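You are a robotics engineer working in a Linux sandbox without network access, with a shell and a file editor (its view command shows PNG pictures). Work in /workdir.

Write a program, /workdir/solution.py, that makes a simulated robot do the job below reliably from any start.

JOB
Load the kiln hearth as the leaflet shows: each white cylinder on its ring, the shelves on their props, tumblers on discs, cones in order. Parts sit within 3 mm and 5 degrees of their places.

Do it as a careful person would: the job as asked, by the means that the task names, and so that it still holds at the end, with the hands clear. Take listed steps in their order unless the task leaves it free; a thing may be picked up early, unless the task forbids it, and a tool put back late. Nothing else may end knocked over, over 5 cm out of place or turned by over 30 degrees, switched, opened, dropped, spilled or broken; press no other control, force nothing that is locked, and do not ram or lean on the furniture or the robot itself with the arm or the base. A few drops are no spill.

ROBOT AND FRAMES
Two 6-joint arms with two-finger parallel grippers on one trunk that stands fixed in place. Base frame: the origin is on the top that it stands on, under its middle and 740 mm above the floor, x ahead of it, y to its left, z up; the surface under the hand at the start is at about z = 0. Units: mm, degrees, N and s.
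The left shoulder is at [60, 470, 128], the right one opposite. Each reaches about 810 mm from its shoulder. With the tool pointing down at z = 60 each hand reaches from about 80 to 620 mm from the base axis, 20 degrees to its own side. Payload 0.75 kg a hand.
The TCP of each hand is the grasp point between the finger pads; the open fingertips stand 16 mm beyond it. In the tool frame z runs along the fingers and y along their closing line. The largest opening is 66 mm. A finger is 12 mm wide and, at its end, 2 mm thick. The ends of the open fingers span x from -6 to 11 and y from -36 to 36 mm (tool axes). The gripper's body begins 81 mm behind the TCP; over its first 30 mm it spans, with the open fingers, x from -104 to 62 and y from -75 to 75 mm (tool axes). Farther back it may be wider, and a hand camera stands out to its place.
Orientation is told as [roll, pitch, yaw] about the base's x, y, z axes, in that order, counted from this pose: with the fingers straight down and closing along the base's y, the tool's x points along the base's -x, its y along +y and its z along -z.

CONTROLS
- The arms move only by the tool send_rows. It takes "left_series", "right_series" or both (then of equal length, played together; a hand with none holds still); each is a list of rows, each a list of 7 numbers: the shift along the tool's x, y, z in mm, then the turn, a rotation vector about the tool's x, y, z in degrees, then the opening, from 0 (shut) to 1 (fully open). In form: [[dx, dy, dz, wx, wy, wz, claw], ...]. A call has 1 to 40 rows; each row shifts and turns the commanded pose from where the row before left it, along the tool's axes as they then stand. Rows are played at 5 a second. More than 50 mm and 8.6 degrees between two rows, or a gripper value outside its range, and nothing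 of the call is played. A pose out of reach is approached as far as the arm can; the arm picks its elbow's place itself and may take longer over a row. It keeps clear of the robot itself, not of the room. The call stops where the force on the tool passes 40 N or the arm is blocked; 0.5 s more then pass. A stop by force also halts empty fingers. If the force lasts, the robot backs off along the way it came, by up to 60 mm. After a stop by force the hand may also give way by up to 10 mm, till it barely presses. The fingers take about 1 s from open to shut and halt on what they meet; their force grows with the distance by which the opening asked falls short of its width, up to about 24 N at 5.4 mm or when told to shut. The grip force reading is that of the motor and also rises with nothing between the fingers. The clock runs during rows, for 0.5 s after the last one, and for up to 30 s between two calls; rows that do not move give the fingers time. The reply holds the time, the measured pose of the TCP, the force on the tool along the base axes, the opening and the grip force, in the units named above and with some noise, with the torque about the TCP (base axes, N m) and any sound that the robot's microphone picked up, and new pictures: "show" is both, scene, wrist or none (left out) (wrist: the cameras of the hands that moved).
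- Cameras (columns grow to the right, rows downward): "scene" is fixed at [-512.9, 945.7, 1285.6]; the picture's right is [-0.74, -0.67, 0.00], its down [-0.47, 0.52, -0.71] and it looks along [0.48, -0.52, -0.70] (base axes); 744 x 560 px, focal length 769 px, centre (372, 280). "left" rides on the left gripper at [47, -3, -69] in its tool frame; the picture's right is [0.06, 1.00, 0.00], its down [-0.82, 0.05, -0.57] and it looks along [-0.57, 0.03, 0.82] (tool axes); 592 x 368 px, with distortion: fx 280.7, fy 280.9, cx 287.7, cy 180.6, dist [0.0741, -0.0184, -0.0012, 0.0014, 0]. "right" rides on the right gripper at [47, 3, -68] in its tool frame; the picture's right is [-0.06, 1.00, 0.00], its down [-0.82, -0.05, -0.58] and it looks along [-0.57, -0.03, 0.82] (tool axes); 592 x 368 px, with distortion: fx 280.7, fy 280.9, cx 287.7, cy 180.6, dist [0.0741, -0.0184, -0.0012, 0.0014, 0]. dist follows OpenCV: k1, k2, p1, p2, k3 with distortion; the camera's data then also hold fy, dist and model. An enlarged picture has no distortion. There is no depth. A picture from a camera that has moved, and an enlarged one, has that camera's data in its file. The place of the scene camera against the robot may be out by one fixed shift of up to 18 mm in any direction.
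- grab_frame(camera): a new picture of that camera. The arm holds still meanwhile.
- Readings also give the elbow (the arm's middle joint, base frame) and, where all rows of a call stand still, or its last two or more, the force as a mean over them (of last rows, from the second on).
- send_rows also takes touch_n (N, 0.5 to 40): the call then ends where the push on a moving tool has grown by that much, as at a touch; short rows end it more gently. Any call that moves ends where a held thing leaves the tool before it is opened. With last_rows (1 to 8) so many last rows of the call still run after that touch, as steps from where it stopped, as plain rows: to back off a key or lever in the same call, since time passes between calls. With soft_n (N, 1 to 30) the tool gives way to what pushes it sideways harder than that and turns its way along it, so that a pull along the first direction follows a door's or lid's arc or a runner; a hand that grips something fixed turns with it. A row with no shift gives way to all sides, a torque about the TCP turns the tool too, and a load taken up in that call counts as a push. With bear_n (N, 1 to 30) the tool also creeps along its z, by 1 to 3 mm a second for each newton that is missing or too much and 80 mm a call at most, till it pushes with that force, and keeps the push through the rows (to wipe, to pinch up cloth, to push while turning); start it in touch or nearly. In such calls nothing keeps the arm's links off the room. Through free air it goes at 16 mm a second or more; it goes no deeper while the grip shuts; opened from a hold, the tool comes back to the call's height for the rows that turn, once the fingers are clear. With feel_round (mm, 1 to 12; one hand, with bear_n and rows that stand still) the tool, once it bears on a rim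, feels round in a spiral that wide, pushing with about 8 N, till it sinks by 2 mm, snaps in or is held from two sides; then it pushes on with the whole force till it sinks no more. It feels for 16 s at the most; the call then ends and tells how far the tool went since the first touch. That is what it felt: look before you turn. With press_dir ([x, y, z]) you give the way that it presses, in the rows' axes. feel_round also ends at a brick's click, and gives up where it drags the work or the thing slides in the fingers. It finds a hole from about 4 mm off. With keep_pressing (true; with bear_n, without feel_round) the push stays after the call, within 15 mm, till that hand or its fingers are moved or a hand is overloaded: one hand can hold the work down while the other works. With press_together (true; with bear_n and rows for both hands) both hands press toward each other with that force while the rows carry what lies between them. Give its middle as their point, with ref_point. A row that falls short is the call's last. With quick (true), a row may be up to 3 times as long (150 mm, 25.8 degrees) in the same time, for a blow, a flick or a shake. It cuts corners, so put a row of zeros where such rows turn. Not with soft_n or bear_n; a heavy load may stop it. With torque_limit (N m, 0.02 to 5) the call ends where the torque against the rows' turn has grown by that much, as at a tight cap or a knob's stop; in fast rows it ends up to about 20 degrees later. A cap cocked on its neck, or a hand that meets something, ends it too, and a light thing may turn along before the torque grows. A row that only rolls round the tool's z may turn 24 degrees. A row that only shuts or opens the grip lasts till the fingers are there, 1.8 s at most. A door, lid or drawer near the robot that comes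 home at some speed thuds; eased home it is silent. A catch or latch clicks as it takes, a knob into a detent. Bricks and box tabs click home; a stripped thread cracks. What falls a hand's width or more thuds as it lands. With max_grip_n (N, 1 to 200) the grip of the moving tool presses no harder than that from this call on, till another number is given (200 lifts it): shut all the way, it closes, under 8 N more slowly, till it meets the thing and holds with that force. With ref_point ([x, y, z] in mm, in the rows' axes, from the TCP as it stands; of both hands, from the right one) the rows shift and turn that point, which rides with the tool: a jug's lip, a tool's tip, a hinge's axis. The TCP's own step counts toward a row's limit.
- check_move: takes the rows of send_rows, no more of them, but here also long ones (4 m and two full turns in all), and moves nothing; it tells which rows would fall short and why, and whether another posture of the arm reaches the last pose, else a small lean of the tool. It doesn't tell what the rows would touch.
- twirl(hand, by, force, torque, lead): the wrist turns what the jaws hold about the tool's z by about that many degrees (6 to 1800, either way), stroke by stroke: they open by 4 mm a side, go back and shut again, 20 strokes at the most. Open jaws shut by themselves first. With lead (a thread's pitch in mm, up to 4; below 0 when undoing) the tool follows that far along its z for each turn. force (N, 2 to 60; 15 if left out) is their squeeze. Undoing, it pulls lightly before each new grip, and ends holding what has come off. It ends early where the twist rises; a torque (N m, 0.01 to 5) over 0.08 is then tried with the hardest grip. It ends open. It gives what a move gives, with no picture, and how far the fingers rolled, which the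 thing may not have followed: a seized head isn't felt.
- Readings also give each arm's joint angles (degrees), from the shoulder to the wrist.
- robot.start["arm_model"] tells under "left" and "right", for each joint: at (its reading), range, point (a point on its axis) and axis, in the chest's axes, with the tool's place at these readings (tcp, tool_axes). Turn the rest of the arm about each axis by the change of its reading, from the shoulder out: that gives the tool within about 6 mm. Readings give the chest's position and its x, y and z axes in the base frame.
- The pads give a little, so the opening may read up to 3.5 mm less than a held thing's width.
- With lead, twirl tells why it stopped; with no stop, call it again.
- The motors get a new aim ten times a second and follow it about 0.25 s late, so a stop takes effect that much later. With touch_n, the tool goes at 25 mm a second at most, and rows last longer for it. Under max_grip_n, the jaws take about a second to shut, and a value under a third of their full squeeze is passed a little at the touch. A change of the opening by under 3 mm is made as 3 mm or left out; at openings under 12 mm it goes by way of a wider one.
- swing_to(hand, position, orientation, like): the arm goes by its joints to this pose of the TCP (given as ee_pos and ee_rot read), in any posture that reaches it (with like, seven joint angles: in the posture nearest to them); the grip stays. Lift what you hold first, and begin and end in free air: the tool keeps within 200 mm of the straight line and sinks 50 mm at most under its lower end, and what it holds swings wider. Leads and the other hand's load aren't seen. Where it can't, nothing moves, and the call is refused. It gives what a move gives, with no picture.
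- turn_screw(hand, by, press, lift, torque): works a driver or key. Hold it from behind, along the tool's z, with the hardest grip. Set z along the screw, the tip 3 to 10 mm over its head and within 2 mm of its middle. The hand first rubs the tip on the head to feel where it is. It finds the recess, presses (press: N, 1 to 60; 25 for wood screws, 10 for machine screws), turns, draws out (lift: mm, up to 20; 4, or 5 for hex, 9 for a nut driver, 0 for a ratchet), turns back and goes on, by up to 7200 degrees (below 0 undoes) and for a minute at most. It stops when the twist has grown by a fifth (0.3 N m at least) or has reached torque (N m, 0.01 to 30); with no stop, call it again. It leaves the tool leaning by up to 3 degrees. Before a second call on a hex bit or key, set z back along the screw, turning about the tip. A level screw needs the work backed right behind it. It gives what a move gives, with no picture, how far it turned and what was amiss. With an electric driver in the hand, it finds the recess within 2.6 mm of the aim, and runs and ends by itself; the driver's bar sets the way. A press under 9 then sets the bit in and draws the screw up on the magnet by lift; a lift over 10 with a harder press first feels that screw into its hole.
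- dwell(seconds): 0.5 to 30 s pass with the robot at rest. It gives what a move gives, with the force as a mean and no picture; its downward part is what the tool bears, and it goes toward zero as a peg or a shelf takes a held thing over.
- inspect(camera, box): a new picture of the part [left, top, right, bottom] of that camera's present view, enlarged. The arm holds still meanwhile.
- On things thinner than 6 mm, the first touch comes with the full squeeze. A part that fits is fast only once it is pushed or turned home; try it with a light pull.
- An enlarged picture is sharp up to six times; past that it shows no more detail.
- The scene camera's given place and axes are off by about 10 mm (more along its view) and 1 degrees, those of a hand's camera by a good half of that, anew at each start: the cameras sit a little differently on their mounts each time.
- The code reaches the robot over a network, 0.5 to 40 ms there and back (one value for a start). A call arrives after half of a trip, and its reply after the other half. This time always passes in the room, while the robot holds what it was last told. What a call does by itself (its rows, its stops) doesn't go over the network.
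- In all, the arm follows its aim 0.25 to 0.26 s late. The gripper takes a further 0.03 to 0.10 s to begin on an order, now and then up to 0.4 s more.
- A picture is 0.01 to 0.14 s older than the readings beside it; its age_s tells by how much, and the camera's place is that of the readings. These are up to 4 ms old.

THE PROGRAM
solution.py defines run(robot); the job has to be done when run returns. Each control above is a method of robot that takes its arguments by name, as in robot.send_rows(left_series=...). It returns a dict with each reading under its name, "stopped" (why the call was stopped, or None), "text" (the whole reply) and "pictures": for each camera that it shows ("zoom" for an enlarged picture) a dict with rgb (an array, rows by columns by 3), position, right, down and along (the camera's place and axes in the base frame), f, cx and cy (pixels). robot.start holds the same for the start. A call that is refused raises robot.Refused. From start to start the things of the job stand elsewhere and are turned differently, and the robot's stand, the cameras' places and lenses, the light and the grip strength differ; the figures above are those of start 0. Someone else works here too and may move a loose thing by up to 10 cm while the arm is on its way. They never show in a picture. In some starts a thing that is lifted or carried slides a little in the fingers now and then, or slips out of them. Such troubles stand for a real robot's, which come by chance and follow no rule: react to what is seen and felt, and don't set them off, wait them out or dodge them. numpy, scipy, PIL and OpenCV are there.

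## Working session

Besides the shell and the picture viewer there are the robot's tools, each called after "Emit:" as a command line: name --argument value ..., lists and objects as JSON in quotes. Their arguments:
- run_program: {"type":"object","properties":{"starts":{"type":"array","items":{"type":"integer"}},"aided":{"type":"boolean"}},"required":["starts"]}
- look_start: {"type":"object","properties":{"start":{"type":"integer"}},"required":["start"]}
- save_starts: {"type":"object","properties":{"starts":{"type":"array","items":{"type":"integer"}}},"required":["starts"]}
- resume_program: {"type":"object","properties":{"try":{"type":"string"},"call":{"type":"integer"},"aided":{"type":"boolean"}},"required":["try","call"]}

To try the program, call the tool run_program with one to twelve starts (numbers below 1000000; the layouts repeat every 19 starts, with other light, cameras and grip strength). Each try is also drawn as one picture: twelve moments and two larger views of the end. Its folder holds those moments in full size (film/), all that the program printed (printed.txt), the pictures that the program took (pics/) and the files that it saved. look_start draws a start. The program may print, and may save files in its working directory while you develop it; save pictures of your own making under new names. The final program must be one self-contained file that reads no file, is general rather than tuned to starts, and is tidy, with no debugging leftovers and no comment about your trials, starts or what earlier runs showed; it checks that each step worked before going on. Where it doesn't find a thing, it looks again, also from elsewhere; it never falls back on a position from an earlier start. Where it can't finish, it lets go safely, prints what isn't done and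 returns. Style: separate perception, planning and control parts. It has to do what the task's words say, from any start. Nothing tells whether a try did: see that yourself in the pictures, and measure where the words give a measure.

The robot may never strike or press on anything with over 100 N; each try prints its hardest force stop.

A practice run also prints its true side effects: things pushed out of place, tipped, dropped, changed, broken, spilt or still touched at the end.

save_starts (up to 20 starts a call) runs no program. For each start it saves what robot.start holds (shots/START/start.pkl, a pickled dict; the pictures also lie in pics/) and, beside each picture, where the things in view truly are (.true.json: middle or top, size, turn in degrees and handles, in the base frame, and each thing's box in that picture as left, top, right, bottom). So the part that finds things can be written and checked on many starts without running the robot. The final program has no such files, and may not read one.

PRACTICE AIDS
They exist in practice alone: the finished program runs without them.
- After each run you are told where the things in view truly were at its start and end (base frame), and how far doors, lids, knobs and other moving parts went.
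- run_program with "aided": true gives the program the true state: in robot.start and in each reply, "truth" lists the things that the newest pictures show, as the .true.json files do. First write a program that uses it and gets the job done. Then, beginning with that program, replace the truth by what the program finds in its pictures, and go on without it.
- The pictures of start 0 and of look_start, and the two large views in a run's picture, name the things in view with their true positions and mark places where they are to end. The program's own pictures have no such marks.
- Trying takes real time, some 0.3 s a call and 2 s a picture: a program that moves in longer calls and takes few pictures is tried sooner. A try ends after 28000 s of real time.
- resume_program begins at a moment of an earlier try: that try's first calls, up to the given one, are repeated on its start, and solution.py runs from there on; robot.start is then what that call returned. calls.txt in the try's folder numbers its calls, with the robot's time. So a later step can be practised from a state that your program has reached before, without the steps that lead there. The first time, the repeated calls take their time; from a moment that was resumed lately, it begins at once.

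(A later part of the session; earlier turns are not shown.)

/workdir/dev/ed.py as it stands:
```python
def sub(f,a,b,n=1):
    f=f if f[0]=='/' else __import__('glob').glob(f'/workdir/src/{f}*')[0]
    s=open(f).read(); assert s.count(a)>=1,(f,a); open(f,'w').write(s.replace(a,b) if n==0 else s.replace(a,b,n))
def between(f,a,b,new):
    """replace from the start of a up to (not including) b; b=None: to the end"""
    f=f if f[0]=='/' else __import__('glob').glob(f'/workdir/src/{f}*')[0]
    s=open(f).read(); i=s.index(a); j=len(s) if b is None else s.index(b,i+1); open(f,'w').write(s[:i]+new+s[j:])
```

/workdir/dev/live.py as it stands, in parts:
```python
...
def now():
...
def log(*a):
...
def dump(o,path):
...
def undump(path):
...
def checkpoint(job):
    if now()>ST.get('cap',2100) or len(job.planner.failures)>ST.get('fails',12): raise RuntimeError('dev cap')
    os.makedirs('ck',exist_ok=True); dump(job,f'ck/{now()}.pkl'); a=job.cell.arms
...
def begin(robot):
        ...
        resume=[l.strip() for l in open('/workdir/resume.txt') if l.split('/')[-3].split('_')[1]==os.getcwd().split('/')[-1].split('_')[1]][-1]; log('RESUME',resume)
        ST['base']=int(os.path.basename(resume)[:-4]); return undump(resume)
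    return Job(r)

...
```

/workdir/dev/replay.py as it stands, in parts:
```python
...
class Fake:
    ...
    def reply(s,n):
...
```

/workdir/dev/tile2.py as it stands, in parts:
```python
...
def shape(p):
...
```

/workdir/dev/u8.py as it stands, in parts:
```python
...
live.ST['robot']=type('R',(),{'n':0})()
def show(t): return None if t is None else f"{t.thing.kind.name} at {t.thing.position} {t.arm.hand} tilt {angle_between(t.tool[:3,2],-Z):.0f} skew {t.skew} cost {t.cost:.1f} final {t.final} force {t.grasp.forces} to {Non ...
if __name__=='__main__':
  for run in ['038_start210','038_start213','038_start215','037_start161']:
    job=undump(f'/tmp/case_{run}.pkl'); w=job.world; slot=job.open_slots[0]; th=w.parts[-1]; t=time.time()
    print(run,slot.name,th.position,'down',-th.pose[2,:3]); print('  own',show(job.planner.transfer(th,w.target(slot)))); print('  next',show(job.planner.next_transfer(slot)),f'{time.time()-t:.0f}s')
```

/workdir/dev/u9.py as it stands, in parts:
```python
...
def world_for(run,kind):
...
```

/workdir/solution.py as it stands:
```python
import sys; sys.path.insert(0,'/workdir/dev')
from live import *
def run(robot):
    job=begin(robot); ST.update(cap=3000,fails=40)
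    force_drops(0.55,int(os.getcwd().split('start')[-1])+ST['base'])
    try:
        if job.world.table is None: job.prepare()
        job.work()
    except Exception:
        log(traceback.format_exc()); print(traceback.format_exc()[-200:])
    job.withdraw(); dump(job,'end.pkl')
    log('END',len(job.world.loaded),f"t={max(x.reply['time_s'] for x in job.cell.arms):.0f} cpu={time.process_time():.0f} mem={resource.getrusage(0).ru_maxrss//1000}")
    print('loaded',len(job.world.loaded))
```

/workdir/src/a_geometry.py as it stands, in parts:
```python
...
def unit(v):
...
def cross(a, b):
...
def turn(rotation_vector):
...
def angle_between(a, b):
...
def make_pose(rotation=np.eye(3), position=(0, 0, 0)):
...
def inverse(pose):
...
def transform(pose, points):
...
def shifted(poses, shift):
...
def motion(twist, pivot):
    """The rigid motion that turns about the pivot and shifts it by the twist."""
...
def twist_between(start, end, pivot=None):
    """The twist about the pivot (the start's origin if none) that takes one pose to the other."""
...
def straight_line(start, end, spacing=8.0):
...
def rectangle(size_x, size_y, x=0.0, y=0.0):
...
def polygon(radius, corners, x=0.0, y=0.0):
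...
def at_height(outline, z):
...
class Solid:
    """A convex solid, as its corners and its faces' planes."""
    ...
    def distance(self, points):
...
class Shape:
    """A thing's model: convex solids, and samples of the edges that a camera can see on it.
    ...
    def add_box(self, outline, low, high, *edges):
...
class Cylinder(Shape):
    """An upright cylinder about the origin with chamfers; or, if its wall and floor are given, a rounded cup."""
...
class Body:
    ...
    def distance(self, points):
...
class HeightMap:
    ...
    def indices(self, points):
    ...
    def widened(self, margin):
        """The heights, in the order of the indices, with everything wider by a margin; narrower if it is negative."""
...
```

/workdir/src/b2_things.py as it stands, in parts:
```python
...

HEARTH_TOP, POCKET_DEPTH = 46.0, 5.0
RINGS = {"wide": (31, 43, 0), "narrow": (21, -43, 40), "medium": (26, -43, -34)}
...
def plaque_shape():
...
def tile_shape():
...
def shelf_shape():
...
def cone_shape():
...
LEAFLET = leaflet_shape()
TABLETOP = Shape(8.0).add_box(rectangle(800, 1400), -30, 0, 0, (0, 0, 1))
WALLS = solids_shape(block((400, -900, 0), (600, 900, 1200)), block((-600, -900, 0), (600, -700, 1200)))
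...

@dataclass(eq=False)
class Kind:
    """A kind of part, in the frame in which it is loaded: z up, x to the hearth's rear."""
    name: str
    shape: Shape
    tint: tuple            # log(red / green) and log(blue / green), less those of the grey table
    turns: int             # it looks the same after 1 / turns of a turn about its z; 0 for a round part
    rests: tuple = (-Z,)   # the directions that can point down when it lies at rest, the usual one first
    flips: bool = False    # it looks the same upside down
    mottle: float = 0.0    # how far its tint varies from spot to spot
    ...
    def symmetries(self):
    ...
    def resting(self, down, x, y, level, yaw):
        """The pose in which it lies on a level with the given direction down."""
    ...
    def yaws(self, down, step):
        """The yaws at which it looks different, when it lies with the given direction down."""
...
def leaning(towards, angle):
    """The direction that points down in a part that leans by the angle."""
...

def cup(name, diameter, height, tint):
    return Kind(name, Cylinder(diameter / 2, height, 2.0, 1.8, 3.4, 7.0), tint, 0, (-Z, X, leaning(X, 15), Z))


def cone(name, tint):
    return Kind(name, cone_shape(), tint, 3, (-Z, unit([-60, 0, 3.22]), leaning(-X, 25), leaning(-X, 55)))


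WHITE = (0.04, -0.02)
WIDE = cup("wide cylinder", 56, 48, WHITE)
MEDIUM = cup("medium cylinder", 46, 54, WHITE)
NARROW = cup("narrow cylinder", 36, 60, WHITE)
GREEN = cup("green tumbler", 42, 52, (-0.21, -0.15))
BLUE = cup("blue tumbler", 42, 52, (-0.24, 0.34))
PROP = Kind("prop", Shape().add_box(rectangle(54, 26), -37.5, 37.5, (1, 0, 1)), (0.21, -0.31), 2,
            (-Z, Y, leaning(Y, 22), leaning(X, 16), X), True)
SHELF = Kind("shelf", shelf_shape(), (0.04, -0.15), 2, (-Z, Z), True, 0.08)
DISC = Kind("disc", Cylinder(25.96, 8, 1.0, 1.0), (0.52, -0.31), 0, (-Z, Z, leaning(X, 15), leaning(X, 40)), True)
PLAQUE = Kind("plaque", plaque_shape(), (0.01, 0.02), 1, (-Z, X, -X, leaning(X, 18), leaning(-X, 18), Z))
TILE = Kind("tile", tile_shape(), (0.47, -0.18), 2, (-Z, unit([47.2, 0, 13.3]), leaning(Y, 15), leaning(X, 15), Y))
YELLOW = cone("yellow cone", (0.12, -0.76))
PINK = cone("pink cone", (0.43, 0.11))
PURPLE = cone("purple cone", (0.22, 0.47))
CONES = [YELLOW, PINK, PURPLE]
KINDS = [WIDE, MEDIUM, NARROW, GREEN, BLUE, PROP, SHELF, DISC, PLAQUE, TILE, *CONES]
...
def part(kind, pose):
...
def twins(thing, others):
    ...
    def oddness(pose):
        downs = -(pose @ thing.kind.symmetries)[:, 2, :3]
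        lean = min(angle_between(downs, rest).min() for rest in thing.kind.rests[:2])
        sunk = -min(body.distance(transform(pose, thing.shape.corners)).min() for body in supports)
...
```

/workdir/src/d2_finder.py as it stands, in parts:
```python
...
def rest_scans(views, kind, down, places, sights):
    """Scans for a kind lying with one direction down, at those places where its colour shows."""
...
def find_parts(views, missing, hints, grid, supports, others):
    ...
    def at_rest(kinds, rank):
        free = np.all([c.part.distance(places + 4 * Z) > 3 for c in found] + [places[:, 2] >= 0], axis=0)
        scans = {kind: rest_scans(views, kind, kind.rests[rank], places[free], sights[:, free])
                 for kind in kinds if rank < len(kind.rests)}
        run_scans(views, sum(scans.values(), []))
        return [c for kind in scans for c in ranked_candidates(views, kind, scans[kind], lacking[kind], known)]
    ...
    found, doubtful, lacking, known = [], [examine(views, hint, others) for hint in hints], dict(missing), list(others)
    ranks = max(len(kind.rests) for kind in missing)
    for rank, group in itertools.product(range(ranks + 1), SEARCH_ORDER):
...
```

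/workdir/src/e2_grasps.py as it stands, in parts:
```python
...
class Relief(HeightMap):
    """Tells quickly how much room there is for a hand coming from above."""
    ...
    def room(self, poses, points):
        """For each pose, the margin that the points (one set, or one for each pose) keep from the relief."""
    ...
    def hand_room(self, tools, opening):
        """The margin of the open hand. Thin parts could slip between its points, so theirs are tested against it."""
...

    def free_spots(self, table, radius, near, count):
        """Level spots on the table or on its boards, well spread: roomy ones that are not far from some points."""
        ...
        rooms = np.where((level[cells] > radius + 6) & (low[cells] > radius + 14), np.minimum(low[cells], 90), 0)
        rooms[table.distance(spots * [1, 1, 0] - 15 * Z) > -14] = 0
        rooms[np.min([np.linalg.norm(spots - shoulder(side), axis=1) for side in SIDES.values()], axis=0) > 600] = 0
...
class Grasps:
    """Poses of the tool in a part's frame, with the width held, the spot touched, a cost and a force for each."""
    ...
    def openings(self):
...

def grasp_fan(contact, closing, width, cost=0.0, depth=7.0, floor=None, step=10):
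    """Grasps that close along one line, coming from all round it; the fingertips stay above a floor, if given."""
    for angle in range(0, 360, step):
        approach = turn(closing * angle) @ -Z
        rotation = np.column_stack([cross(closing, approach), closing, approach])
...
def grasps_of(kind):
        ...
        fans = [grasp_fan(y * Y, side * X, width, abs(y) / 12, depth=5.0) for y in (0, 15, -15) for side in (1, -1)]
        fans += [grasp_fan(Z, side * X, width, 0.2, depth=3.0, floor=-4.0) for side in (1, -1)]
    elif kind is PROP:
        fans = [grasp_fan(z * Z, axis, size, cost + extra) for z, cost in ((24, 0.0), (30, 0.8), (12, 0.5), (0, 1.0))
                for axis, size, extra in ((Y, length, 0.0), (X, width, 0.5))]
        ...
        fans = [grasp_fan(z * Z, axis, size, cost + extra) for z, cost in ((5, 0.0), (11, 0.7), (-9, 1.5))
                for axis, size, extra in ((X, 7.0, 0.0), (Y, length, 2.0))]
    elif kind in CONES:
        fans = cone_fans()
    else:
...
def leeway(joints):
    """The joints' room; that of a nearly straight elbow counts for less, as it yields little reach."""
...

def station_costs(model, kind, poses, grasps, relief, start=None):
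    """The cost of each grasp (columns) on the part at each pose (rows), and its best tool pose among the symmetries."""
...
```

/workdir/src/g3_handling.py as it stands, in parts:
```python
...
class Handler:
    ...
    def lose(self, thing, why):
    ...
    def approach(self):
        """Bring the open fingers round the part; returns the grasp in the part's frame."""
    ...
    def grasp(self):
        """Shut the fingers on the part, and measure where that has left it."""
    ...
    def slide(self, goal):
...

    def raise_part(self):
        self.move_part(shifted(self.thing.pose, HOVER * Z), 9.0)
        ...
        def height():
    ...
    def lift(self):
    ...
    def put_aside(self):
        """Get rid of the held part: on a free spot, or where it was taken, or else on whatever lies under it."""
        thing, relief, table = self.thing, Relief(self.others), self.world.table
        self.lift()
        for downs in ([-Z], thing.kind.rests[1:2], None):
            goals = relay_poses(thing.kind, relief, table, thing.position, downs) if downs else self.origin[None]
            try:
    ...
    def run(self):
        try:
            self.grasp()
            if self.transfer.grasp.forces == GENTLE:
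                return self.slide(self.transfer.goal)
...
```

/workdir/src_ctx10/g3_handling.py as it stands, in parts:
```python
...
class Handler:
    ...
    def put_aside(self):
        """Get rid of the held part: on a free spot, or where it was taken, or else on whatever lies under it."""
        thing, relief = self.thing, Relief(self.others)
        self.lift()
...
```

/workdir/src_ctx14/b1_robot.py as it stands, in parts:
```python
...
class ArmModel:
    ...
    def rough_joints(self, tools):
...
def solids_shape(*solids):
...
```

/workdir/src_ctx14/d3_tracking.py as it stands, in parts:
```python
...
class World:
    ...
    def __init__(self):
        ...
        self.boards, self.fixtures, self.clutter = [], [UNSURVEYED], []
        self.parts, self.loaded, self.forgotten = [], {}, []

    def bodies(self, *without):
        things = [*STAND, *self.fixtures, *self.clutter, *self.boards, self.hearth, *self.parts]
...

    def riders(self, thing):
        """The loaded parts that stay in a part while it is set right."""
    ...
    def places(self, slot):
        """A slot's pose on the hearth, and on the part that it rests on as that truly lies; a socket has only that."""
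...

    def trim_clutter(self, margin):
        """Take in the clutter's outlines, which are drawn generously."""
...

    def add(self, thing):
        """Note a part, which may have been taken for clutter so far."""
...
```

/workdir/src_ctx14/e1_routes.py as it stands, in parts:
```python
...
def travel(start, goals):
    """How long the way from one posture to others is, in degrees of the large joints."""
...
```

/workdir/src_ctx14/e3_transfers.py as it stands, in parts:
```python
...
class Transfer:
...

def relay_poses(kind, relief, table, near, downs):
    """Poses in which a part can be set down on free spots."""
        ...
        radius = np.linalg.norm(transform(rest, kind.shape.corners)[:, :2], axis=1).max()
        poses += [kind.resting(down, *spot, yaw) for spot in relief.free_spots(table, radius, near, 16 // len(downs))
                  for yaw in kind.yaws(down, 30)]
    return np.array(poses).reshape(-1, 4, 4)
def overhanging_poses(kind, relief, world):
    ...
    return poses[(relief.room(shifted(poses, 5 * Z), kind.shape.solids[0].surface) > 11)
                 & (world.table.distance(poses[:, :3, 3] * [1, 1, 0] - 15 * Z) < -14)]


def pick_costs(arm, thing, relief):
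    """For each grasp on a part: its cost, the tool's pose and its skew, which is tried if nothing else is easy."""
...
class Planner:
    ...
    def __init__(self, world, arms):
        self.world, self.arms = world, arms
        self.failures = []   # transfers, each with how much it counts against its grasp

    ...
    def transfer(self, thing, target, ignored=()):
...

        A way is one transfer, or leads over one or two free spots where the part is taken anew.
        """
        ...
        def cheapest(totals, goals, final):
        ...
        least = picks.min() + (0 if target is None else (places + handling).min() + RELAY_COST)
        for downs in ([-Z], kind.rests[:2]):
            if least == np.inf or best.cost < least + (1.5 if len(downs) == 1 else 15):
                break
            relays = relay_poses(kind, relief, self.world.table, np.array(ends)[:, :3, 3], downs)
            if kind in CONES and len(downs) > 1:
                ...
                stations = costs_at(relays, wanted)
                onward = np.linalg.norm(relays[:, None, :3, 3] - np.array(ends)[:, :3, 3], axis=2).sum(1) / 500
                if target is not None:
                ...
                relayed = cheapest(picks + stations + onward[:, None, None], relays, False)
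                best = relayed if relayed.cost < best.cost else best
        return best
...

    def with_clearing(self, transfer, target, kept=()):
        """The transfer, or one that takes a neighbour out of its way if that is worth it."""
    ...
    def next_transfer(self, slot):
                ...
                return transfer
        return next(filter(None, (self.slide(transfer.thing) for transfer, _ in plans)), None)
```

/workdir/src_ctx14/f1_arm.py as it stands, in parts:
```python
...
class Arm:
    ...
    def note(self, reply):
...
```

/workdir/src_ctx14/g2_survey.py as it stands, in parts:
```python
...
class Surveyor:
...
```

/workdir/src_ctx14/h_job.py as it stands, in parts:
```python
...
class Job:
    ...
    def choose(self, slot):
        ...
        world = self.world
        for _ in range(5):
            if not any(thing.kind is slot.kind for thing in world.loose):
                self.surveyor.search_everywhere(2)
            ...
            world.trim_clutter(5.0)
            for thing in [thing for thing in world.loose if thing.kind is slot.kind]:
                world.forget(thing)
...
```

```bash
cd /workdir/dev; python - <<'EOF'
from ed import *
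sub('b2','''    rests: tuple = (-Z,)   # the directions that can point down when it lies at rest, the usual one first
''','''    rests: tuple           # the directions that can point down when it lies on a level, the usual one first
    leans: tuple           # some that are likely to when it leans on something
''')
between('b2','def cup(','CONES = [','''def cup(name, diameter, height, tint):
    return Kind(name, Cylinder(diameter / 2, height, 2.0, 1.8, 3.4, 7.0), tint, 0, (-Z, X, Z), (leaning(X, 15),))


def cone(name, tint):
    return Kind(name, cone_shape(), tint, 3, (-Z, unit([-60, 0, 3.22])), (leaning(-X, 25), leaning(-X, 55)))


WHITE = (0.04, -0.02)
WIDE = cup("wide cylinder", 56, 48, WHITE)
MEDIUM = cup("medium cylinder", 46, 54, WHITE)
NARROW = cup("narrow cylinder", 36, 60, WHITE)
GREEN = cup("green tumbler", 42, 52, (-0.21, -0.15))
BLUE = cup("blue tumbler", 42, 52, (-0.24, 0.34))
PROP = Kind("prop", Shape().add_box(rectangle(54, 26), -37.5, 37.5, (1, 0, 1)), (0.21, -0.31), 2,
            (-Z, Y, X), (leaning(Y, 22), leaning(X, 16)), True)
SHELF = Kind("shelf", shelf_shape(), (0.04, -0.15), 2, (-Z, Z), (), True, 0.08)
DISC = Kind("disc", Cylinder(25.96, 8, 1.0, 1.0), (0.52, -0.31), 0, (-Z,), (leaning(X, 15), leaning(X, 40)), True)
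PLAQUE = Kind("plaque", plaque_shape(), (0.01, 0.02), 1, (-Z, Z, X, -X, Y, -Y), (leaning(X, 18), leaning(-X, 18)))
TILE = Kind("tile", tile_shape(), (0.47, -0.18), 2, (-Z, unit([47.2, 0, 13.3]), Y), (leaning(Y, 15), leaning(X, 15)))
YELLOW = cone("yellow cone", (0.12, -0.76))
PINK = cone("pink cone", (0.43, 0.11))
PURPLE = cone("purple cone", (0.22, 0.47))
''')
sub('b2','for rest in thing.kind.rests[:2])','for rest in thing.kind.rests)')
sub('d2','''        scans = {kind: rest_scans(views, kind, kind.rests[rank], places[free], sights[:, free])
                 for kind in kinds if rank < len(kind.rests)}
''','''        scans = {kind: rest_scans(views, kind, down, places[free], sights[:, free])
                 for kind in kinds for down in (kind.rests + kind.leans)[rank:rank + 1]}
''')
sub('d2','ranks = max(len(kind.rests) for kind in missing)','ranks = max(len(kind.rests + kind.leans) for kind in missing)')
sub('g3','for downs in ([-Z], thing.kind.rests[1:2], None):','for downs in (thing.kind.rests[:1], thing.kind.rests, None):')
sub('e3','''        poses += [kind.resting(down, *spot, yaw) for spot in relief.free_spots(table, radius, near, 16 // len(downs))
                  for yaw in kind.yaws(down, 30)]''','''        spots = relief.free_spots(table, radius, near, 16 if len(downs) == 1 else 8)
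        poses += [kind.resting(down, *spot, yaw) for spot in spots for yaw in kind.yaws(down, 30)]''')
sub('e3','A way is one transfer, or leads over one or two free spots where the part is taken anew.','A way is one transfer, or leads over up to three free spots where the part is taken anew.')
sub('e3','for downs in ([-Z], kind.rests[:2]):','for downs in (kind.rests[:1], kind.rests):')
between('e3','''                onward = np.linalg.norm(relays''','''                best = relayed if''','''                onward, arrivals = np.zeros(len(relays)), places
                for _ in range(0 if target is None else 3):
                    onward = (stations + handling + arrivals).min((1, 2)) + RELAY_COST
                    arrivals = np.minimum(places, (stations + onward[:, None, None]).min(0))
                onward += np.linalg.norm(relays[:, None, :3, 3] - np.array(ends)[:, :3, 3], axis=2).sum(1) / 500
                relayed = cheapest(picks + stations + onward[:, None, None], relays, False)
''')
sub('e2','''        fans += [grasp_fan(Z, side * X, width, 0.2, depth=3.0, floor=-4.0) for side in (1, -1)]
''','''        fans += [grasp_fan(Z, side * X, width, 0.2, depth=3.0, floor=-4.0) for side in (1, -1)]
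        fans += [grasp_fan(y * Y, side * Z, height, 2.0, start=X) for y in (17, -17) for side in (1, -1)]
''')
sub('e2','''def grasp_fan(contact, closing, width, cost=0.0, depth=7.0, floor=None, step=10):''','''def grasp_fan(contact, closing, width, cost=0.0, depth=7.0, floor=None, step=10):''')
sub('e2','approach = turn(closing * angle) @ -Z','approach = turn(closing * angle) @ (X if closing[2] else -Z)')
sub('e2',', 2.0, start=X)',', 2.0)')
sub('e2','''                for axis, size, extra in ((X, 7.0, 0.0), (Y, length, 2.0))]
''','''                for axis, size, extra in ((X, 7.0, 0.0), (Y, length, 2.0))]
        fans += [grasp_fan(-13 * Z, Y, length, 3.5, depth=4.0, step=5)]
''')
EOF
R=037_start154; (python u9.py $R plaque > /tmp/a.txt 2>&1 &); python u9.py $R tile; sleep 30; cat /tmp/a.txt
```

```text
tile [0.96 0.   0.27] rrF rrF rrF rrF rrF rrF X(166,145) rrF rrF rrF rrF X(482,-22) 20s
tile [0. 1. 0.] rF F rF F F X(482,-95) rF F rF rF F rF 8s
plaque [0. 0. 1.] X(400,-258) X(531,354) X(497,-522) X(175,191) X(381,-182) X(470,-302) X(375,-225) X(166,145) X(530,-431) X(528,524) X(500,539) X(138,260) 24s
plaque [1. 0. 0.] rrF rF rF rrF rrF rrF rrF X(558,-206) rrF rrF rrF rF 20s
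```

```bash
cd /workdir/dev; cat > u10.py <<'EOF'
from u9 import *
job,slot=world_for('037_start154',PLAQUE); w=job.world; relief=Relief(w.bodies()); g=GRASPS[PLAQUE]
def tab(pose,arm=0):
    th=part(PLAQUE,pose); c,t,s=pick_costs(job.cell.arms[arm],th,relief)
    return {(int(g.contacts[i][1]),int(g.widths[i]),int(np.round(np.degrees(np.arctan2(g.tools[i,1,2],-g.tools[i,2,2])))),int(g.tools[i,0,1])):round(c[i],1) for i in np.flatnonzero(np.isfinite(c)) if g.widths[i]>20}
for down in (Z,Y,-Z):
  S={}
  for yaw in range(0,360,30):
    for k,v in tab(PLAQUE.resting(down,300,300,9,yaw)).items(): S[k[::2]]=min(S.get(k[::2],99),v)
  print(down,*[f'{k[0]}/{k[1]}:{v}' for k,v in sorted(S.items())])
EOF
python u10.py
```

```text
[0. 0. 1.] -15/-180:2.6 -15/-170:4.2 -15/-160:9.9 -15/-150:29.6 -15/150:29.5 -15/160:9.9 -15/170:4.2 -15/180:2.6 0/-180:1.7 0/-170:3.4 0/-160:9.1 0/-150:28.7 0/150:28.7 0/160:9.1 0/170:3.4 0/180:1.7 15/-180:2.6 15/-170:4.2 15/-160:9.9 15/-150:29.5 15/150:29.6 15/160:9.9 15/170:4.2 15/180:2.6
[0. 1. 0.] -15/40:3.0 -15/50:2.1 -15/60:1.4 -15/70:0.9 -15/80:0.7 -15/90:0.6 -15/100:0.7 -15/110:0.9 -15/120:1.4 -15/130:2.1 -15/140:3.0 0/40:3.0 0/50:2.1 0/60:1.4 0/70:0.9 0/80:0.7 0/90:0.7 0/100:0.7 0/110:0.9 0/120:1.4 0/130:2.1 0/140:3.0 15/40:5.3 15/50:4.3 15/60:3.7 15/70:3.2 15/80:2.9 15/100:2.9 15/110:3.2 15/120:3.7 15/130:4.3 15/140:5.3
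[-0. -0. -1.] -15/-30:29.6 -15/-20:9.9 -15/-10:4.2 -15/0:2.6 -15/10:4.2 -15/20:9.9 -15/30:29.5 0/-50:7.6 0/-40:2.4 0/-30:1.7 0/-20:1.1 0/-10:0.7 0/0:0.7 0/10:0.7 0/20:1.1 0/30:1.7 0/40:2.4 0/50:7.6 15/-30:29.5 15/-20:9.9 15/-10:4.2 15/0:2.6 15/10:4.2 15/20:9.9 15/30:29.6
```

```bash
cd /workdir/dev; python - <<'EOF'
from ed import *
sub('e2','''        fans += [grasp_fan(Z, side * X, width, 0.2, depth=3.0, floor=-4.0) for side in (1, -1)]
''','''        fans += [grasp_fan(z * Z, side * X, width, 0.2, depth=2.8) for z in (1.2, -1.2) for side in (1, -1)]
''')
EOF
python u10.py; cat > u11.py <<'EOF'
from u9 import *
for kind,down,xy in ((TILE,TILE.rests[1],(365,304)),(PLAQUE,Z,(400,-258)),(PLAQUE,X,(400,-258)),(GREEN,Z,(400,-258))):
    job,slot=world_for('037_start154',kind); w=job.world; relief=Relief(w.bodies())
    th=part(kind,kind.resting(down,*xy,relief.height(np.array([*xy,0.])),40)); w.parts.append(th)
    for _ in range(4):
        t=job.planner.next_transfer(slot); print(show(t))
        if t is None or t.final: break
        print('     contact',t.grasp.contacts,'w',t.grasp.widths,'put tilt',angle_between((t.goal@t.grasp.tools)[:3,2],-Z))
        th.pose=t.goal
EOF
python u11.py
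```

```text
[0. 0. 1.] -15/-180:2.6 -15/-170:4.2 -15/-160:9.9 -15/-150:29.6 -15/150:29.5 -15/160:9.9 -15/170:4.2 -15/180:2.6 0/-180:0.7 0/-170:0.7 0/-160:1.0 0/-150:1.6 0/-140:2.4 0/-130:7.6 0/130:7.6 0/140:2.4 0/150:1.6 0/160:1.0 0/170:0.7 0/180:0.7 15/-180:2.6 15/-170:4.2 15/-160:9.9 15/-150:29.5 15/150:29.6 15/160:9.9 15/170:4.2 15/180:2.6
[0. 1. 0.] -15/40:3.0 -15/50:2.1 -15/60:1.4 -15/70:0.9 -15/80:0.7 -15/90:0.6 -15/100:0.7 -15/110:0.9 -15/120:1.4 -15/130:2.1 -15/140:3.0 0/40:3.0 0/50:2.1 0/60:1.4 0/70:0.9 0/80:0.7 0/90:0.7 0/100:0.7 0/110:0.9 0/120:1.4 0/130:2.1 0/140:3.0 15/40:5.3 15/50:4.3 15/60:3.7 15/70:3.2 15/80:2.9 15/100:2.9 15/110:3.2 15/120:3.7 15/130:4.3 15/140:5.3
[-0. -0. -1.] -15/-30:29.6 -15/-20:9.9 -15/-10:4.2 -15/0:2.6 -15/10:4.2 -15/20:9.9 -15/30:29.5 0/-50:7.8 0/-40:10.2 0/-30:5.1 0/-20:2.6 0/-10:1.4 0/0:1.0 0/10:1.4 0/20:2.6 0/30:5.1 0/40:10.2 0/50:7.8 15/-30:29.5 15/-20:9.9 15/-10:4.2 15/0:2.6 15/10:4.2 15/20:9.9 15/30:29.6
tile at [365.   304.    17.62] left tilt 6 skew 0 cost 33.0 final False force 200.0 to [420.   310.    17.62] down [ 0.96 -0.    0.27]
     contact [ -0.  -0. -13.] w 35.9 put tilt 5.736756729654033
tile at [420.   310.    17.62] left tilt 51 skew 0 cost 23.7 final False force 200.0 to [410. 290.  44.] down [-0. -0. -1.]
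     contact [ -0.  -0. -13.] w 35.9 put tilt 54.99999999999999
tile at [410. 290.  44.] left tilt 20 skew 0 cost 2.4 final True force 200.0 to [324.54 -25.84 161.  ] down [ 0. -0. -1.]
plaque at [ 400. -258.   16.] right tilt 40 skew 0 cost 24.8 final False force 200.0 to [ 260.   -180.     58.85] down [-0. -1. -0.]
     contact [-0.  -0.  -1.2] w 29.7 put tilt 49.999999999999986
plaque at [ 260.   -180.     58.85] left tilt 40 skew 0 cost 11.9 final True force 200.0 to [327.73  79.11 133.  ] down [ 0. -0. -1.]
plaque at [ 400.   -258.     23.85] right tilt 40 skew 0 cost 31.4 final False force 200.0 to [ 390.   -220.     58.85] down [-0.  1. -0.]
     contact [ -0. -17.  -0.] w 14.0 put tilt 49.99999999999998
plaque at [ 390.   -220.     58.85] right tilt 50 skew 0 cost 16.6 final False force 200.0 to [ 390. -190.   16.] down [-0. -0. -1.]
     contact [0.  0.  1.2] w 29.7 put tilt 40.00000000000002
plaque at [ 390. -190.   16.] right tilt 30 skew 0 cost 3.6 final True force 200.0 to [327.73  79.11 133.  ] down [ 0. -0. -1.]
green tumbler at [ 400. -258.   35.] right tilt 50 skew 0 cost 21.2 final False force 200.0 to [ 400. -270.   30.] down [ 1. -0. -0.]
     contact [0. 0. 0.] w 42.0 put tilt 40.000000000000014
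green tumbler at [ 400. -270.   30.] right tilt 40 skew 0 cost 8.0 final True force 200.0 to [413.71  91.63 160.  ] down [ 0. -0. -1.]
```

```bash
cd /workdir/dev; python - <<'EOF'
from ed import *
between('e2','def station_costs(',None,'''def hand_costs(model, tools, openings, relief, start=None):
    """The cost of having the hand at each of some poses, coming from a posture if given; infinite where it can't be."""
    joints, costs, rooms = model.rough_joints(tools), np.full(len(tools), np.inf), np.zeros(len(tools))
    reach = np.minimum(leeway(joints), leeway(model.rough_joints(shifted(tools, HOVER * Z))))
    for opening in np.unique(openings):
        same = (openings == opening) & (reach > 1.5)
        rooms[same] = relief.hand_room(tools[same], opening)
    roomy = rooms > TIGHTEST
    frames = model.frames(joints[roomy])
    for index, points in LINK_POINTS.items():
        rooms[roomy] = np.minimum(rooms[roomy], relief.room(frames[:, index], points))
    roomy = rooms > TIGHTEST
    tools, joints, reach, rooms = (column[roomy] for column in (tools, joints, reach, rooms))
    costs[roomy] = ((angle_between(tools[:, :3, 2], -Z) / 32) ** 2 + (7 / reach) ** 2 + (5.5 / rooms) ** 2
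                    + (angle_between(tools[:, :3, :3] @ model.mount[:3, 2], -Z) / 62) ** 4
                    + (0 if start is None else travel(start, joints) / 250))
    return costs


def station_costs(model, kind, poses, grasps, relief, start=None):
    """The cost of each grasp (columns) on the part at each pose (rows), and its best tool pose among the symmetries."""
    turned = poses[:, None] @ kind.symmetries
    approaches = turned[..., 2, :3] @ grasps.tools[:, :3, 2].T
    slopes = np.degrees(np.arcsin(np.clip(np.abs(turned[..., 2, :3] @ grasps.tools[:, :3, 1].T), 0, 1)))
    station, symmetry, grasp = np.nonzero((approaches < -np.cos(np.radians(STEEPEST))) & (slopes < 32))
    tools = turned[station, symmetry] @ grasps.tools[grasp]
    levers = np.einsum("kij,kj->ki", turned[station, symmetry, :3, :3], grasps.contacts[grasp] - kind.mass_centre)
    costs = (hand_costs(model, tools, grasps.openings[grasp], relief, start)
             + (slopes[station, symmetry, grasp] / 12) ** 2
             + dot(levers[:, :2], levers[:, :2]) / 16 ** 2 + (np.minimum(levers[:, 2], 0) / 10) ** 2)
    least = np.full((len(poses), len(grasps.costs)), np.inf)
    best = np.zeros((*least.shape, 4, 4))
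    order = np.argsort(-costs)
    least[station[order], grasp[order]], best[station[order], grasp[order]] = costs[order], tools[order]
    return least, best
''')
sub('b2','''@dataclass(eq=False)
class Part(Body):
    """A body of a kind."""
    kind: Kind = None
''','''@dataclass(eq=False)
class Part(Body):
    """A body of a kind."""
    kind: Kind = None

    @property
    def surface(self):
        return transform(self.pose, np.vstack([solid.surface for solid in self.shape.solids]))
''')
sub('e3','''def pick_costs(''','''def laid_down(thing):
    """The part as it would lie at the table's level, if it fell over to the nearest of its rests."""
    downs = np.array([(thing.pose @ thing.kind.symmetries)[:, :3, :3] @ down for down in thing.kind.rests])
    down = min(downs.reshape(-1, 3), key=lambda direction: direction[2])
    pose = motion(np.append(np.zeros(3), unit(cross(down, -Z)) * angle_between(down, -Z)), thing.position) @ thing.pose
    return part(thing.kind, shifted(pose, -transform(pose, thing.shape.corners)[:, 2].min() * Z))


def pushing_spots(thing, way):
    """Spots for the fingertips behind a part: each with its gap to the part, and a cost."""
    axes = np.array([way, cross(Z, way), Z])
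    points = thing.surface @ axes.T
    for side, height, gap in itertools.product((0.5, 0.15, 0.85), (0.35, 0.7), (11, 19, 29)):
        _, across, up = points.min(0) + np.ptp(points, axis=0) * [0, side, height]
        met = points[(np.abs(points[:, 1] - across) < 7) & (points[:, 2] > up + 2)]
        if len(met):
            yield np.array([met[:, 0].min() - gap, across, up]) @ axes, gap, 10 * abs(side - 0.5) + 3 * height + gap / 8


def pick_costs(''')
sub('e3','''    def with_clearing(''','''    def push_outcomes(self, thing, shifts, relief):
        """For rows of ever longer shifts: how hard a part is to lift once it is pushed so far; infinite if it jams."""
        points, flat = thing.surface, laid_down(thing)
        sunk = (relief.widened(-4)[relief.indices(points + shifts[..., None, :])] - points[:, 2]).max(-1)
        levels = relief.height(flat.surface + shifts[..., None, :]).max(-1)
        free = np.maximum.accumulate(sunk, axis=1) < sunk[0, 0] + 5
        free &= self.world.table.distance(flat.position * [1, 1, 0] + shifts - 25 * Z) < -20
        lying, lifts = free & (levels < max(SLAT_TOP, points[:, 2].min()) + 2), np.where(free, 40.0, np.inf)
        poses = shifted(np.tile(flat.pose, (lying.sum(), 1, 1)), shifts[lying] + np.outer(levels[lying], Z))
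        grasps = GRASPS[thing.kind][GRASPS[thing.kind].forces == FIRM]
        for arm in self.arms:
            costs = station_costs(arm.model, thing.kind, poses, grasps, relief)[0] + grasps.costs
            lifts[lying] = np.minimum(lifts[lying], costs.min(1))
        return lifts

    def push(self, thing):
        """The push with the fingertips that takes a part to where it is easiest to lift.

        Its outcome is hard to foresee, so the choice among pushes that seem alike is left to chance.
        """
        ways, lengths = at_height(polygon(1, 16), 0), np.arange(-20, 220, 10)
        relief, with_thing = Relief(self.world.bodies(thing)), Relief(self.world.bodies())
        outcomes = self.push_outcomes(thing, ways[:, None] * np.maximum(lengths, 0)[:, None], relief)
        outcomes += np.where(lengths < 25, np.inf, lengths / 25) + self.random.uniform(0, 6, (len(ways), 1))
        fan = [make_pose(turn(Z * yaw)) @ tool for tool, *_ in grasp_fan(np.zeros(3), Y, 0, depth=0.0, step=15)
               if tool[2, 2] < -0.6 for yaw in range(0, 360, 20)]
        options = [(row, shifted(tool, spot), gap, cost) for row, way in enumerate(ways) if outcomes[row].min() < np.inf
                   for spot, gap, cost in pushing_spots(thing, way) for tool in fan]
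        plans = []
        for arm in self.arms if options else ():
            rows, tools, gaps, costs = map(np.array, zip(*options))
            costs = costs + hand_costs(arm.model, tools, 2 * FINGER_GAP, with_thing)
            best = np.argsort(costs + outcomes[rows].min(1))[:1500]
            shifts = np.maximum(lengths + gaps[best, None] - 6, 0)[..., None] * ways[rows[best], None]
            on_way = shifted(tools[best].repeat(len(lengths), axis=0), shifts.reshape(-1, 3))
            on_way = hand_costs(arm.model, on_way, 2 * FINGER_GAP, relief).reshape(len(best), -1)
            totals = costs[best, None] + np.maximum.accumulate(on_way, axis=1) + outcomes[rows[best]]
            row, length = np.unravel_index(totals.argmin(), totals.shape)
            tool, goal = tools[best[row]], shifted(thing.pose, shifts[row, length])
            fingertips = Grasps(inverse(thing.pose) @ tool, 0.0, np.zeros(3), 0.0, 0.0)
            plans.append(Transfer(thing, arm, fingertips, tool, 0, goal, False, totals.min()))
        return min((plan for plan in plans if plan.cost < np.inf), key=lambda plan: plan.cost, default=None)

    def with_clearing(''')
sub('e3','''        self.failures = []   # transfers''','''        self.random = np.random.default_rng(0)
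        self.failures = []   # transfers''')
sub('e3','''        return next(filter(None, (self.slide(transfer.thing) for transfer, _ in plans)), None)''','''        return None

    def next_push(self, slot):
        """A push that frees one of the parts for a slot; None if there is none."""
        return next(filter(None, (self.push(thing) for thing, _ in self.options(slot))), None)''')
between('d3','    def trim_clutter','    def add(self','''    def trim_clutter(self, kind):
        """Take in the generous outlines of clutter near the loose parts of a kind; returns whether there was any."""
        near = [body for body in self.clutter if self.trimmings[body] < 3
                and any(body.distance(thing.corners).min() < 90 for thing in self.loose if thing.kind is kind)]
        for body in near:
            solid = body.shape.solids[0]
            shares = np.maximum(1 - 10 / np.ptp(solid.corners, axis=0), 0.3)
            body.shape = solids_shape(Solid(solid.centre + shares * (solid.corners - solid.centre)))
        self.trimmings.update(near)
        return bool(near)

''')
sub('d3','''        self.parts, self.loaded, self.forgotten = [], {}, []
''','''        self.parts, self.loaded, self.forgotten = [], {}, []
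        self.trimmings = Counter()
''')
between('h_','''        for _ in range(5):
            if not any''','''            for thing in [thing for''','''        for _ in range(4):
            if not any(thing.kind is slot.kind for thing in world.loose):
                self.surveyor.search_everywhere(2)
            transfer = self.planner.next_transfer(slot)
            while not transfer and world.trim_clutter(slot.kind):
                transfer = self.planner.next_transfer(slot)
            transfer = transfer or self.planner.next_push(slot)
            if transfer:
                return transfer
            log("NOTE no transfer")  # dev
''')
sub('g3','''    def raise_part(self):''','''    def push(self):
        """Push the part along with the fingertips, step by step and only while it yields."""
        arm, thing, shift = self.arm, self.thing, self.transfer.goal[:3, 3] - self.thing.position
        grip = self.approach()
        start = thing.pose @ grip
        for tool in straight_line(start, shifted(start, shift), 10.0)[1:]:
            arm.glide(tool, 4.0, free=False)
            log("   pushing", twist_between(tool, arm.tool)[:3], arm.force)  # dev
            if (tool - arm.tool)[:3, 3] @ unit(shift) > 5.5:
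                break
        arm.back_off(-6 * unit(shift))
        thing.pose = shifted(thing.pose, (arm.tool - start)[:3, 3] * [1, 1, 0])
        self.lose(thing, "was pushed aside")

    def raise_part(self):''')
sub('g3','''            self.grasp()
            if self.transfer.grasp.forces == GENTLE:''','''            if not self.width:
                return self.push()
            self.grasp()
            if self.transfer.grasp.forces == GENTLE:''')
EOF
cat > u12.py <<'EOF'
from u9 import *
def fix(job):
    job.planner.random=np.random.default_rng(0); job.world.trimmings=Counter(); return job
def showp(t): return None if t is None else f"{t.arm.hand} tip {transform(t.tool,16*Z)} dir {t.tool[:3,2]} shift {t.goal[:3,3]-t.thing.position} cost {t.cost:.1f}"
if __name__=='__main__':
  for run in ['038_start210','037_start161']:
    job=fix(undump(f'/tmp/case_{run}.pkl')); w=job.world; th=w.parts[-1]
    for k in range(3):
        t=time.time(); print(run,th.position,showp(job.planner.push(th)),f'{time.time()-t:.0f}s')
  job=fix(ck('035_start100',737)); th=[t for t in job.world.loose if t.kind is PROP][0]
  for k in range(3): print(th.position,showp(job.planner.push(th)))
EOF
python u12.py
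```

```text
038_start210 [469.29  20.76  30.11] None 0s
038_start210 [469.29  20.76  30.11] None 0s
038_start210 [469.29  20.76  30.11] None 0s
037_start161 [326.97 101.26  36.24] None 0s
037_start161 [326.97 101.26  36.24] None 0s
037_start161 [326.97 101.26  36.24] None 0s
[185.27 482.27  27.22] None
[185.27 482.27  27.22] None
[185.27 482.27  27.22] None
```

```bash
cd /workdir/dev; python - <<'EOF'
from ed import *
sub('e3',"free &= self.world.table.distance(flat.position * [1, 1, 0] + shifts - 25 * Z) < -20","free &= self.world.on_table(flat.position + shifts)")
sub('e3',"""                 & (world.table.distance(poses[:, :3, 3] * [1, 1, 0] - 15 * Z) < -14)]""","""                 & world.on_table(poses[:, :3, 3])]""")
sub('e2',"rooms[table.distance(spots * [1, 1, 0] - 15 * Z) > -14] = 0","rooms[~world.on_table(spots)] = 0")
sub('e2',"def free_spots(self, table,","def free_spots(self, world,")
sub('e3',"def relay_poses(kind, relief, table,","def relay_poses(kind, relief, world,")
sub('e3',"relief.free_spots(table,","relief.free_spots(world,")
sub('e3',"relay_poses(kind, relief, self.world.table,","relay_poses(kind, relief, self.world,")
sub('g3',"thing, relief, table = self.thing, Relief(self.others), self.world.table","thing, relief = self.thing, Relief(self.others)")
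sub('g3',"relay_poses(thing.kind, relief, table,","relay_poses(thing.kind, relief, self.world,")
sub('d3','''    def riders(self''','''    def on_table(self, points):
        """Which points lie over the table, well within its edges."""
        return np.all(np.abs(transform(inverse(self.table.pose), points)[..., :2]) < TABLE_SIZE / 2 - 25, axis=-1)

    def riders(self''')
sub('b2',"TABLETOP = Shape(8.0).add_box(rectangle(800, 1400)","TABLETOP = Shape(8.0).add_box(rectangle(*TABLE_SIZE)")
sub('b2',"HEARTH_TOP, POCKET_DEPTH =","TABLE_SIZE = np.array([800, 1400])\nHEARTH_TOP, POCKET_DEPTH =")
EOF
python u12.py
```

```text
038_start210 [469.29  20.76  30.11] left tip [524.09 102.43  41.1 ] dir [-0.12 -0.7  -0.71] shift [-63.   0.   0.] cost 20.9 1s
038_start210 [469.29  20.76  30.11] left tip [524.09 102.43  41.1 ] dir [-0.12 -0.7  -0.71] shift [-63.   0.   0.] cost 21.4 1s
038_start210 [469.29  20.76  30.11] left tip [524.09 102.43  41.1 ] dir [-0.12 -0.7  -0.71] shift [-63.   0.   0.] cost 21.1 1s
037_start161 [326.97 101.26  36.24] left tip [270.62 100.01  46.75] dir [-0.13  0.22 -0.97] shift [43.  0.  0.] cost 51.8 1s
037_start161 [326.97 101.26  36.24] left tip [270.62 100.01  46.75] dir [-0.13  0.22 -0.97] shift [43.  0.  0.] cost 53.1 1s
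037_start161 [326.97 101.26  36.24] left tip [270.62 100.01  46.75] dir [-0.13  0.22 -0.97] shift [43.  0.  0.] cost 48.7 1s
[185.27 482.27  27.22] left tip [182.83 547.93  37.72] dir [-0.24 -0.09 -0.97] shift [ 27.94 -67.44   0.  ] cost 22.0
[185.27 482.27  27.22] left tip [182.83 547.93  37.72] dir [-0.24 -0.09 -0.97] shift [ 27.94 -67.44   0.  ] cost 25.7
[185.27 482.27  27.22] left tip [182.83 547.93  37.72] dir [-0.24 -0.09 -0.97] shift [ 27.94 -67.44   0.  ] cost 27.1
```

```bash
cd /workdir; python - <<'EOF'
s=open('dev/live.py').read()
s=s.replace("""ST['base']=int(os.path.basename(resume)[:-4]); return undump(resume)""","""ST['base']=int(os.path.basename(resume)[:-4]); job=undump(resume)
        vars(job.planner).setdefault('random',np.random.default_rng(0)); vars(job.world).setdefault('trimmings',Counter())
        if abs(max(a.reply['time_s'] for a in job.cell.arms)-robot.start['time_s'])>8:
            for a in job.cell.arms: a.note(robot.start); a.anchor(); a.asked_opening=WIDEST
        ST['loaded0']=len(job.world.loaded); ST['fails0']=len(job.planner.failures)
        return job""")
s=s.replace("""    if now()>ST.get('cap',2100) or len(job.planner.failures)>ST.get('fails',12): raise RuntimeError('dev cap')""","""    if now()>ST.get('cap',2100) or len(job.planner.failures)-ST.get('fails0',0)>ST.get('fails',12): raise RuntimeError('dev cap')
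    if len(job.world.loaded)>=ST.get('until',99): raise RuntimeError('dev done')""")
open('dev/live.py','w').write(s)
open('dev/case_stub.py','w').write('''import sys; sys.path.insert(0,'/workdir/dev')
from live import *
def run(robot):
    job=begin(robot); ST.update(cap=ST['base']+700,fails=8,until=ST['loaded0']+MORE)
    try:
        job.work()
    except Exception:
        log(traceback.format_exc()[-600:]); print(traceback.format_exc()[-100:])
    job.withdraw(); dump(job,'end.pkl')
    log('END',len(job.world.loaded),f"t={max(x.reply['time_s'] for x in job.cell.arms):.0f} cpu={time.process_time():.0f} mem={resource.getrusage(0).ru_maxrss//1000}")
    print('loaded',len(job.world.loaded))
MORE=int(open('/workdir/more.txt').read())
''')
EOF
cp dev/case_stub.py solution.py; echo 2 > more.txt
cp /tmp/case_038_start210.pkl runs/038_start210/ck/634.pkl; cp /tmp/case_038_start213.pkl runs/038_start213/ck/713.pkl; cp /tmp/case_038_start215.pkl runs/038_start215/ck/717.pkl; cp /tmp/case_037_start161.pkl runs/037_start161/ck/304.pkl
cat > resume.txt <<'EOF'
/workdir/runs/038_start210/ck/634.pkl
/workdir/runs/038_start213/ck/713.pkl
/workdir/runs/038_start215/ck/717.pkl
/workdir/runs/037_start161/ck/304.pkl
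/workdir/runs/035_start100/ck/737.pkl
/workdir/runs/038_start216/ck/1111.pkl
EOF
sed -n '630,637p' runs/038_start210/calls.txt | cut -c1-150; sed -n '300,306p' runs/037_start161/calls.txt | cut -c1-150
```

```text
630 702.1 s inspect
631 705.1 s send_rows
632 705.1 s inspect
633 705.2 s inspect
634 708.1 s send_rows
635 712.1 s send_rows
636 712.1 s inspect
637 712.1 s inspect
300 352.8 s inspect
301 354.8 s send_rows
302 354.8 s inspect
303 354.9 s inspect
304 356.8 s send_rows
305 364.0 s send_rows
306 364.0 s inspect
```

Emit:
resume_program --try "038_start210" --call 634 --aided true

```text
start 210: the program ran to its end; ended at 947 s after 185 calls; force stops 0; side effects: none; picture: runs/042_start210/film.png
truly, at the start (base frame, mm): kiln hearth middle [280.0, -113.0, 23.0], turned -93.0 degrees; shelf prop middle [249.0, 270.0, 47.0], turned -126.0 degrees; shelf prop middle [102.0, 160.0, 38.0], turned -15.0 degrees; shelf prop middle [181.0, 171.0, 47.0], turned -72.0 degrees; shelf prop middle [94.0, 255.0, 38.0], turned 10.0 degrees; narrow porcelain cylinder middle [109.0, -598.0, 30.0], turned -173.0 degrees; medium porcelain cylinder middle [592.0, -568.0, 27.0], turned 4.0 degrees; wide porcelain cylinder middle [255.0, -451.0, 33.0], turned 5.0 degrees; kiln shelf middle [412.0, 175.0, 22.0], turned -90.0 degrees; firing disc middle [62.0, -321.0, 4.0], turned -156.0 degrees; dipped tumbler middle [344.0, -351.0, 35.0], turned -169.0 degrees; kiln shelf middle [322.0, 175.0, 22.0], turned -90.0 degrees; firing disc middle [501.0, -464.0, 4.0], turned 176.0 degrees; dipped tumbler middle [332.0, -412.0, 35.0], turned -90.0 degrees; cone plaque middle [253.0, -347.0, 16.0], turned -66.0 degrees; witness cone middle [361.0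, -587.0, 2.0], turned -175.0 degrees
truly, at the end (base frame, mm): kiln hearth middle [280.0, -113.0, 23.0], turned -93.0 degrees; shelf prop middle [247.0, -206.0, 79.0], turned -93.0 degrees; shelf prop middle [258.0, -18.0, 79.0], turned -93.0 degrees; shelf prop middle [333.0, -209.0, 79.0], turned -93.0 degrees; shelf prop middle [343.0, -22.0, 79.0], turned 87.0 degrees; narrow porcelain cylinder middle [254.0, -71.0, 76.0], turned 161.0 degrees; medium porcelain cylinder middle [249.0, -144.0, 73.0], turned 141.0 degrees; wide porcelain cylinder middle [337.0, -116.0, 70.0], turned -56.0 degrees; kiln shelf middle [252.0, -111.0, 121.0], turned -93.0 degrees; firing disc middle [62.0, -321.0, 4.0], turned -156.0 degrees; dipped tumbler middle [344.0, -351.0, 35.0], turned -169.0 degrees; kiln shelf middle [340.0, -116.0, 121.0], turned -93.0 degrees; firing disc middle [501.0, -464.0, 4.0], turned 176.0 degrees; dipped tumbler middle [332.0, -412.0, 35.0], turned -90.0 degrees; cone plaque middle [253.0, -347.0, 16.0], turned -66.0 degrees; witness cone middle [361.0, -587.0, 2.0], turned -175.0 degrees
                                              ^^^^^^^^^^^^^^^^^^^^^^^^^^^^^^
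RuntimeError: dev done

loaded 9
```

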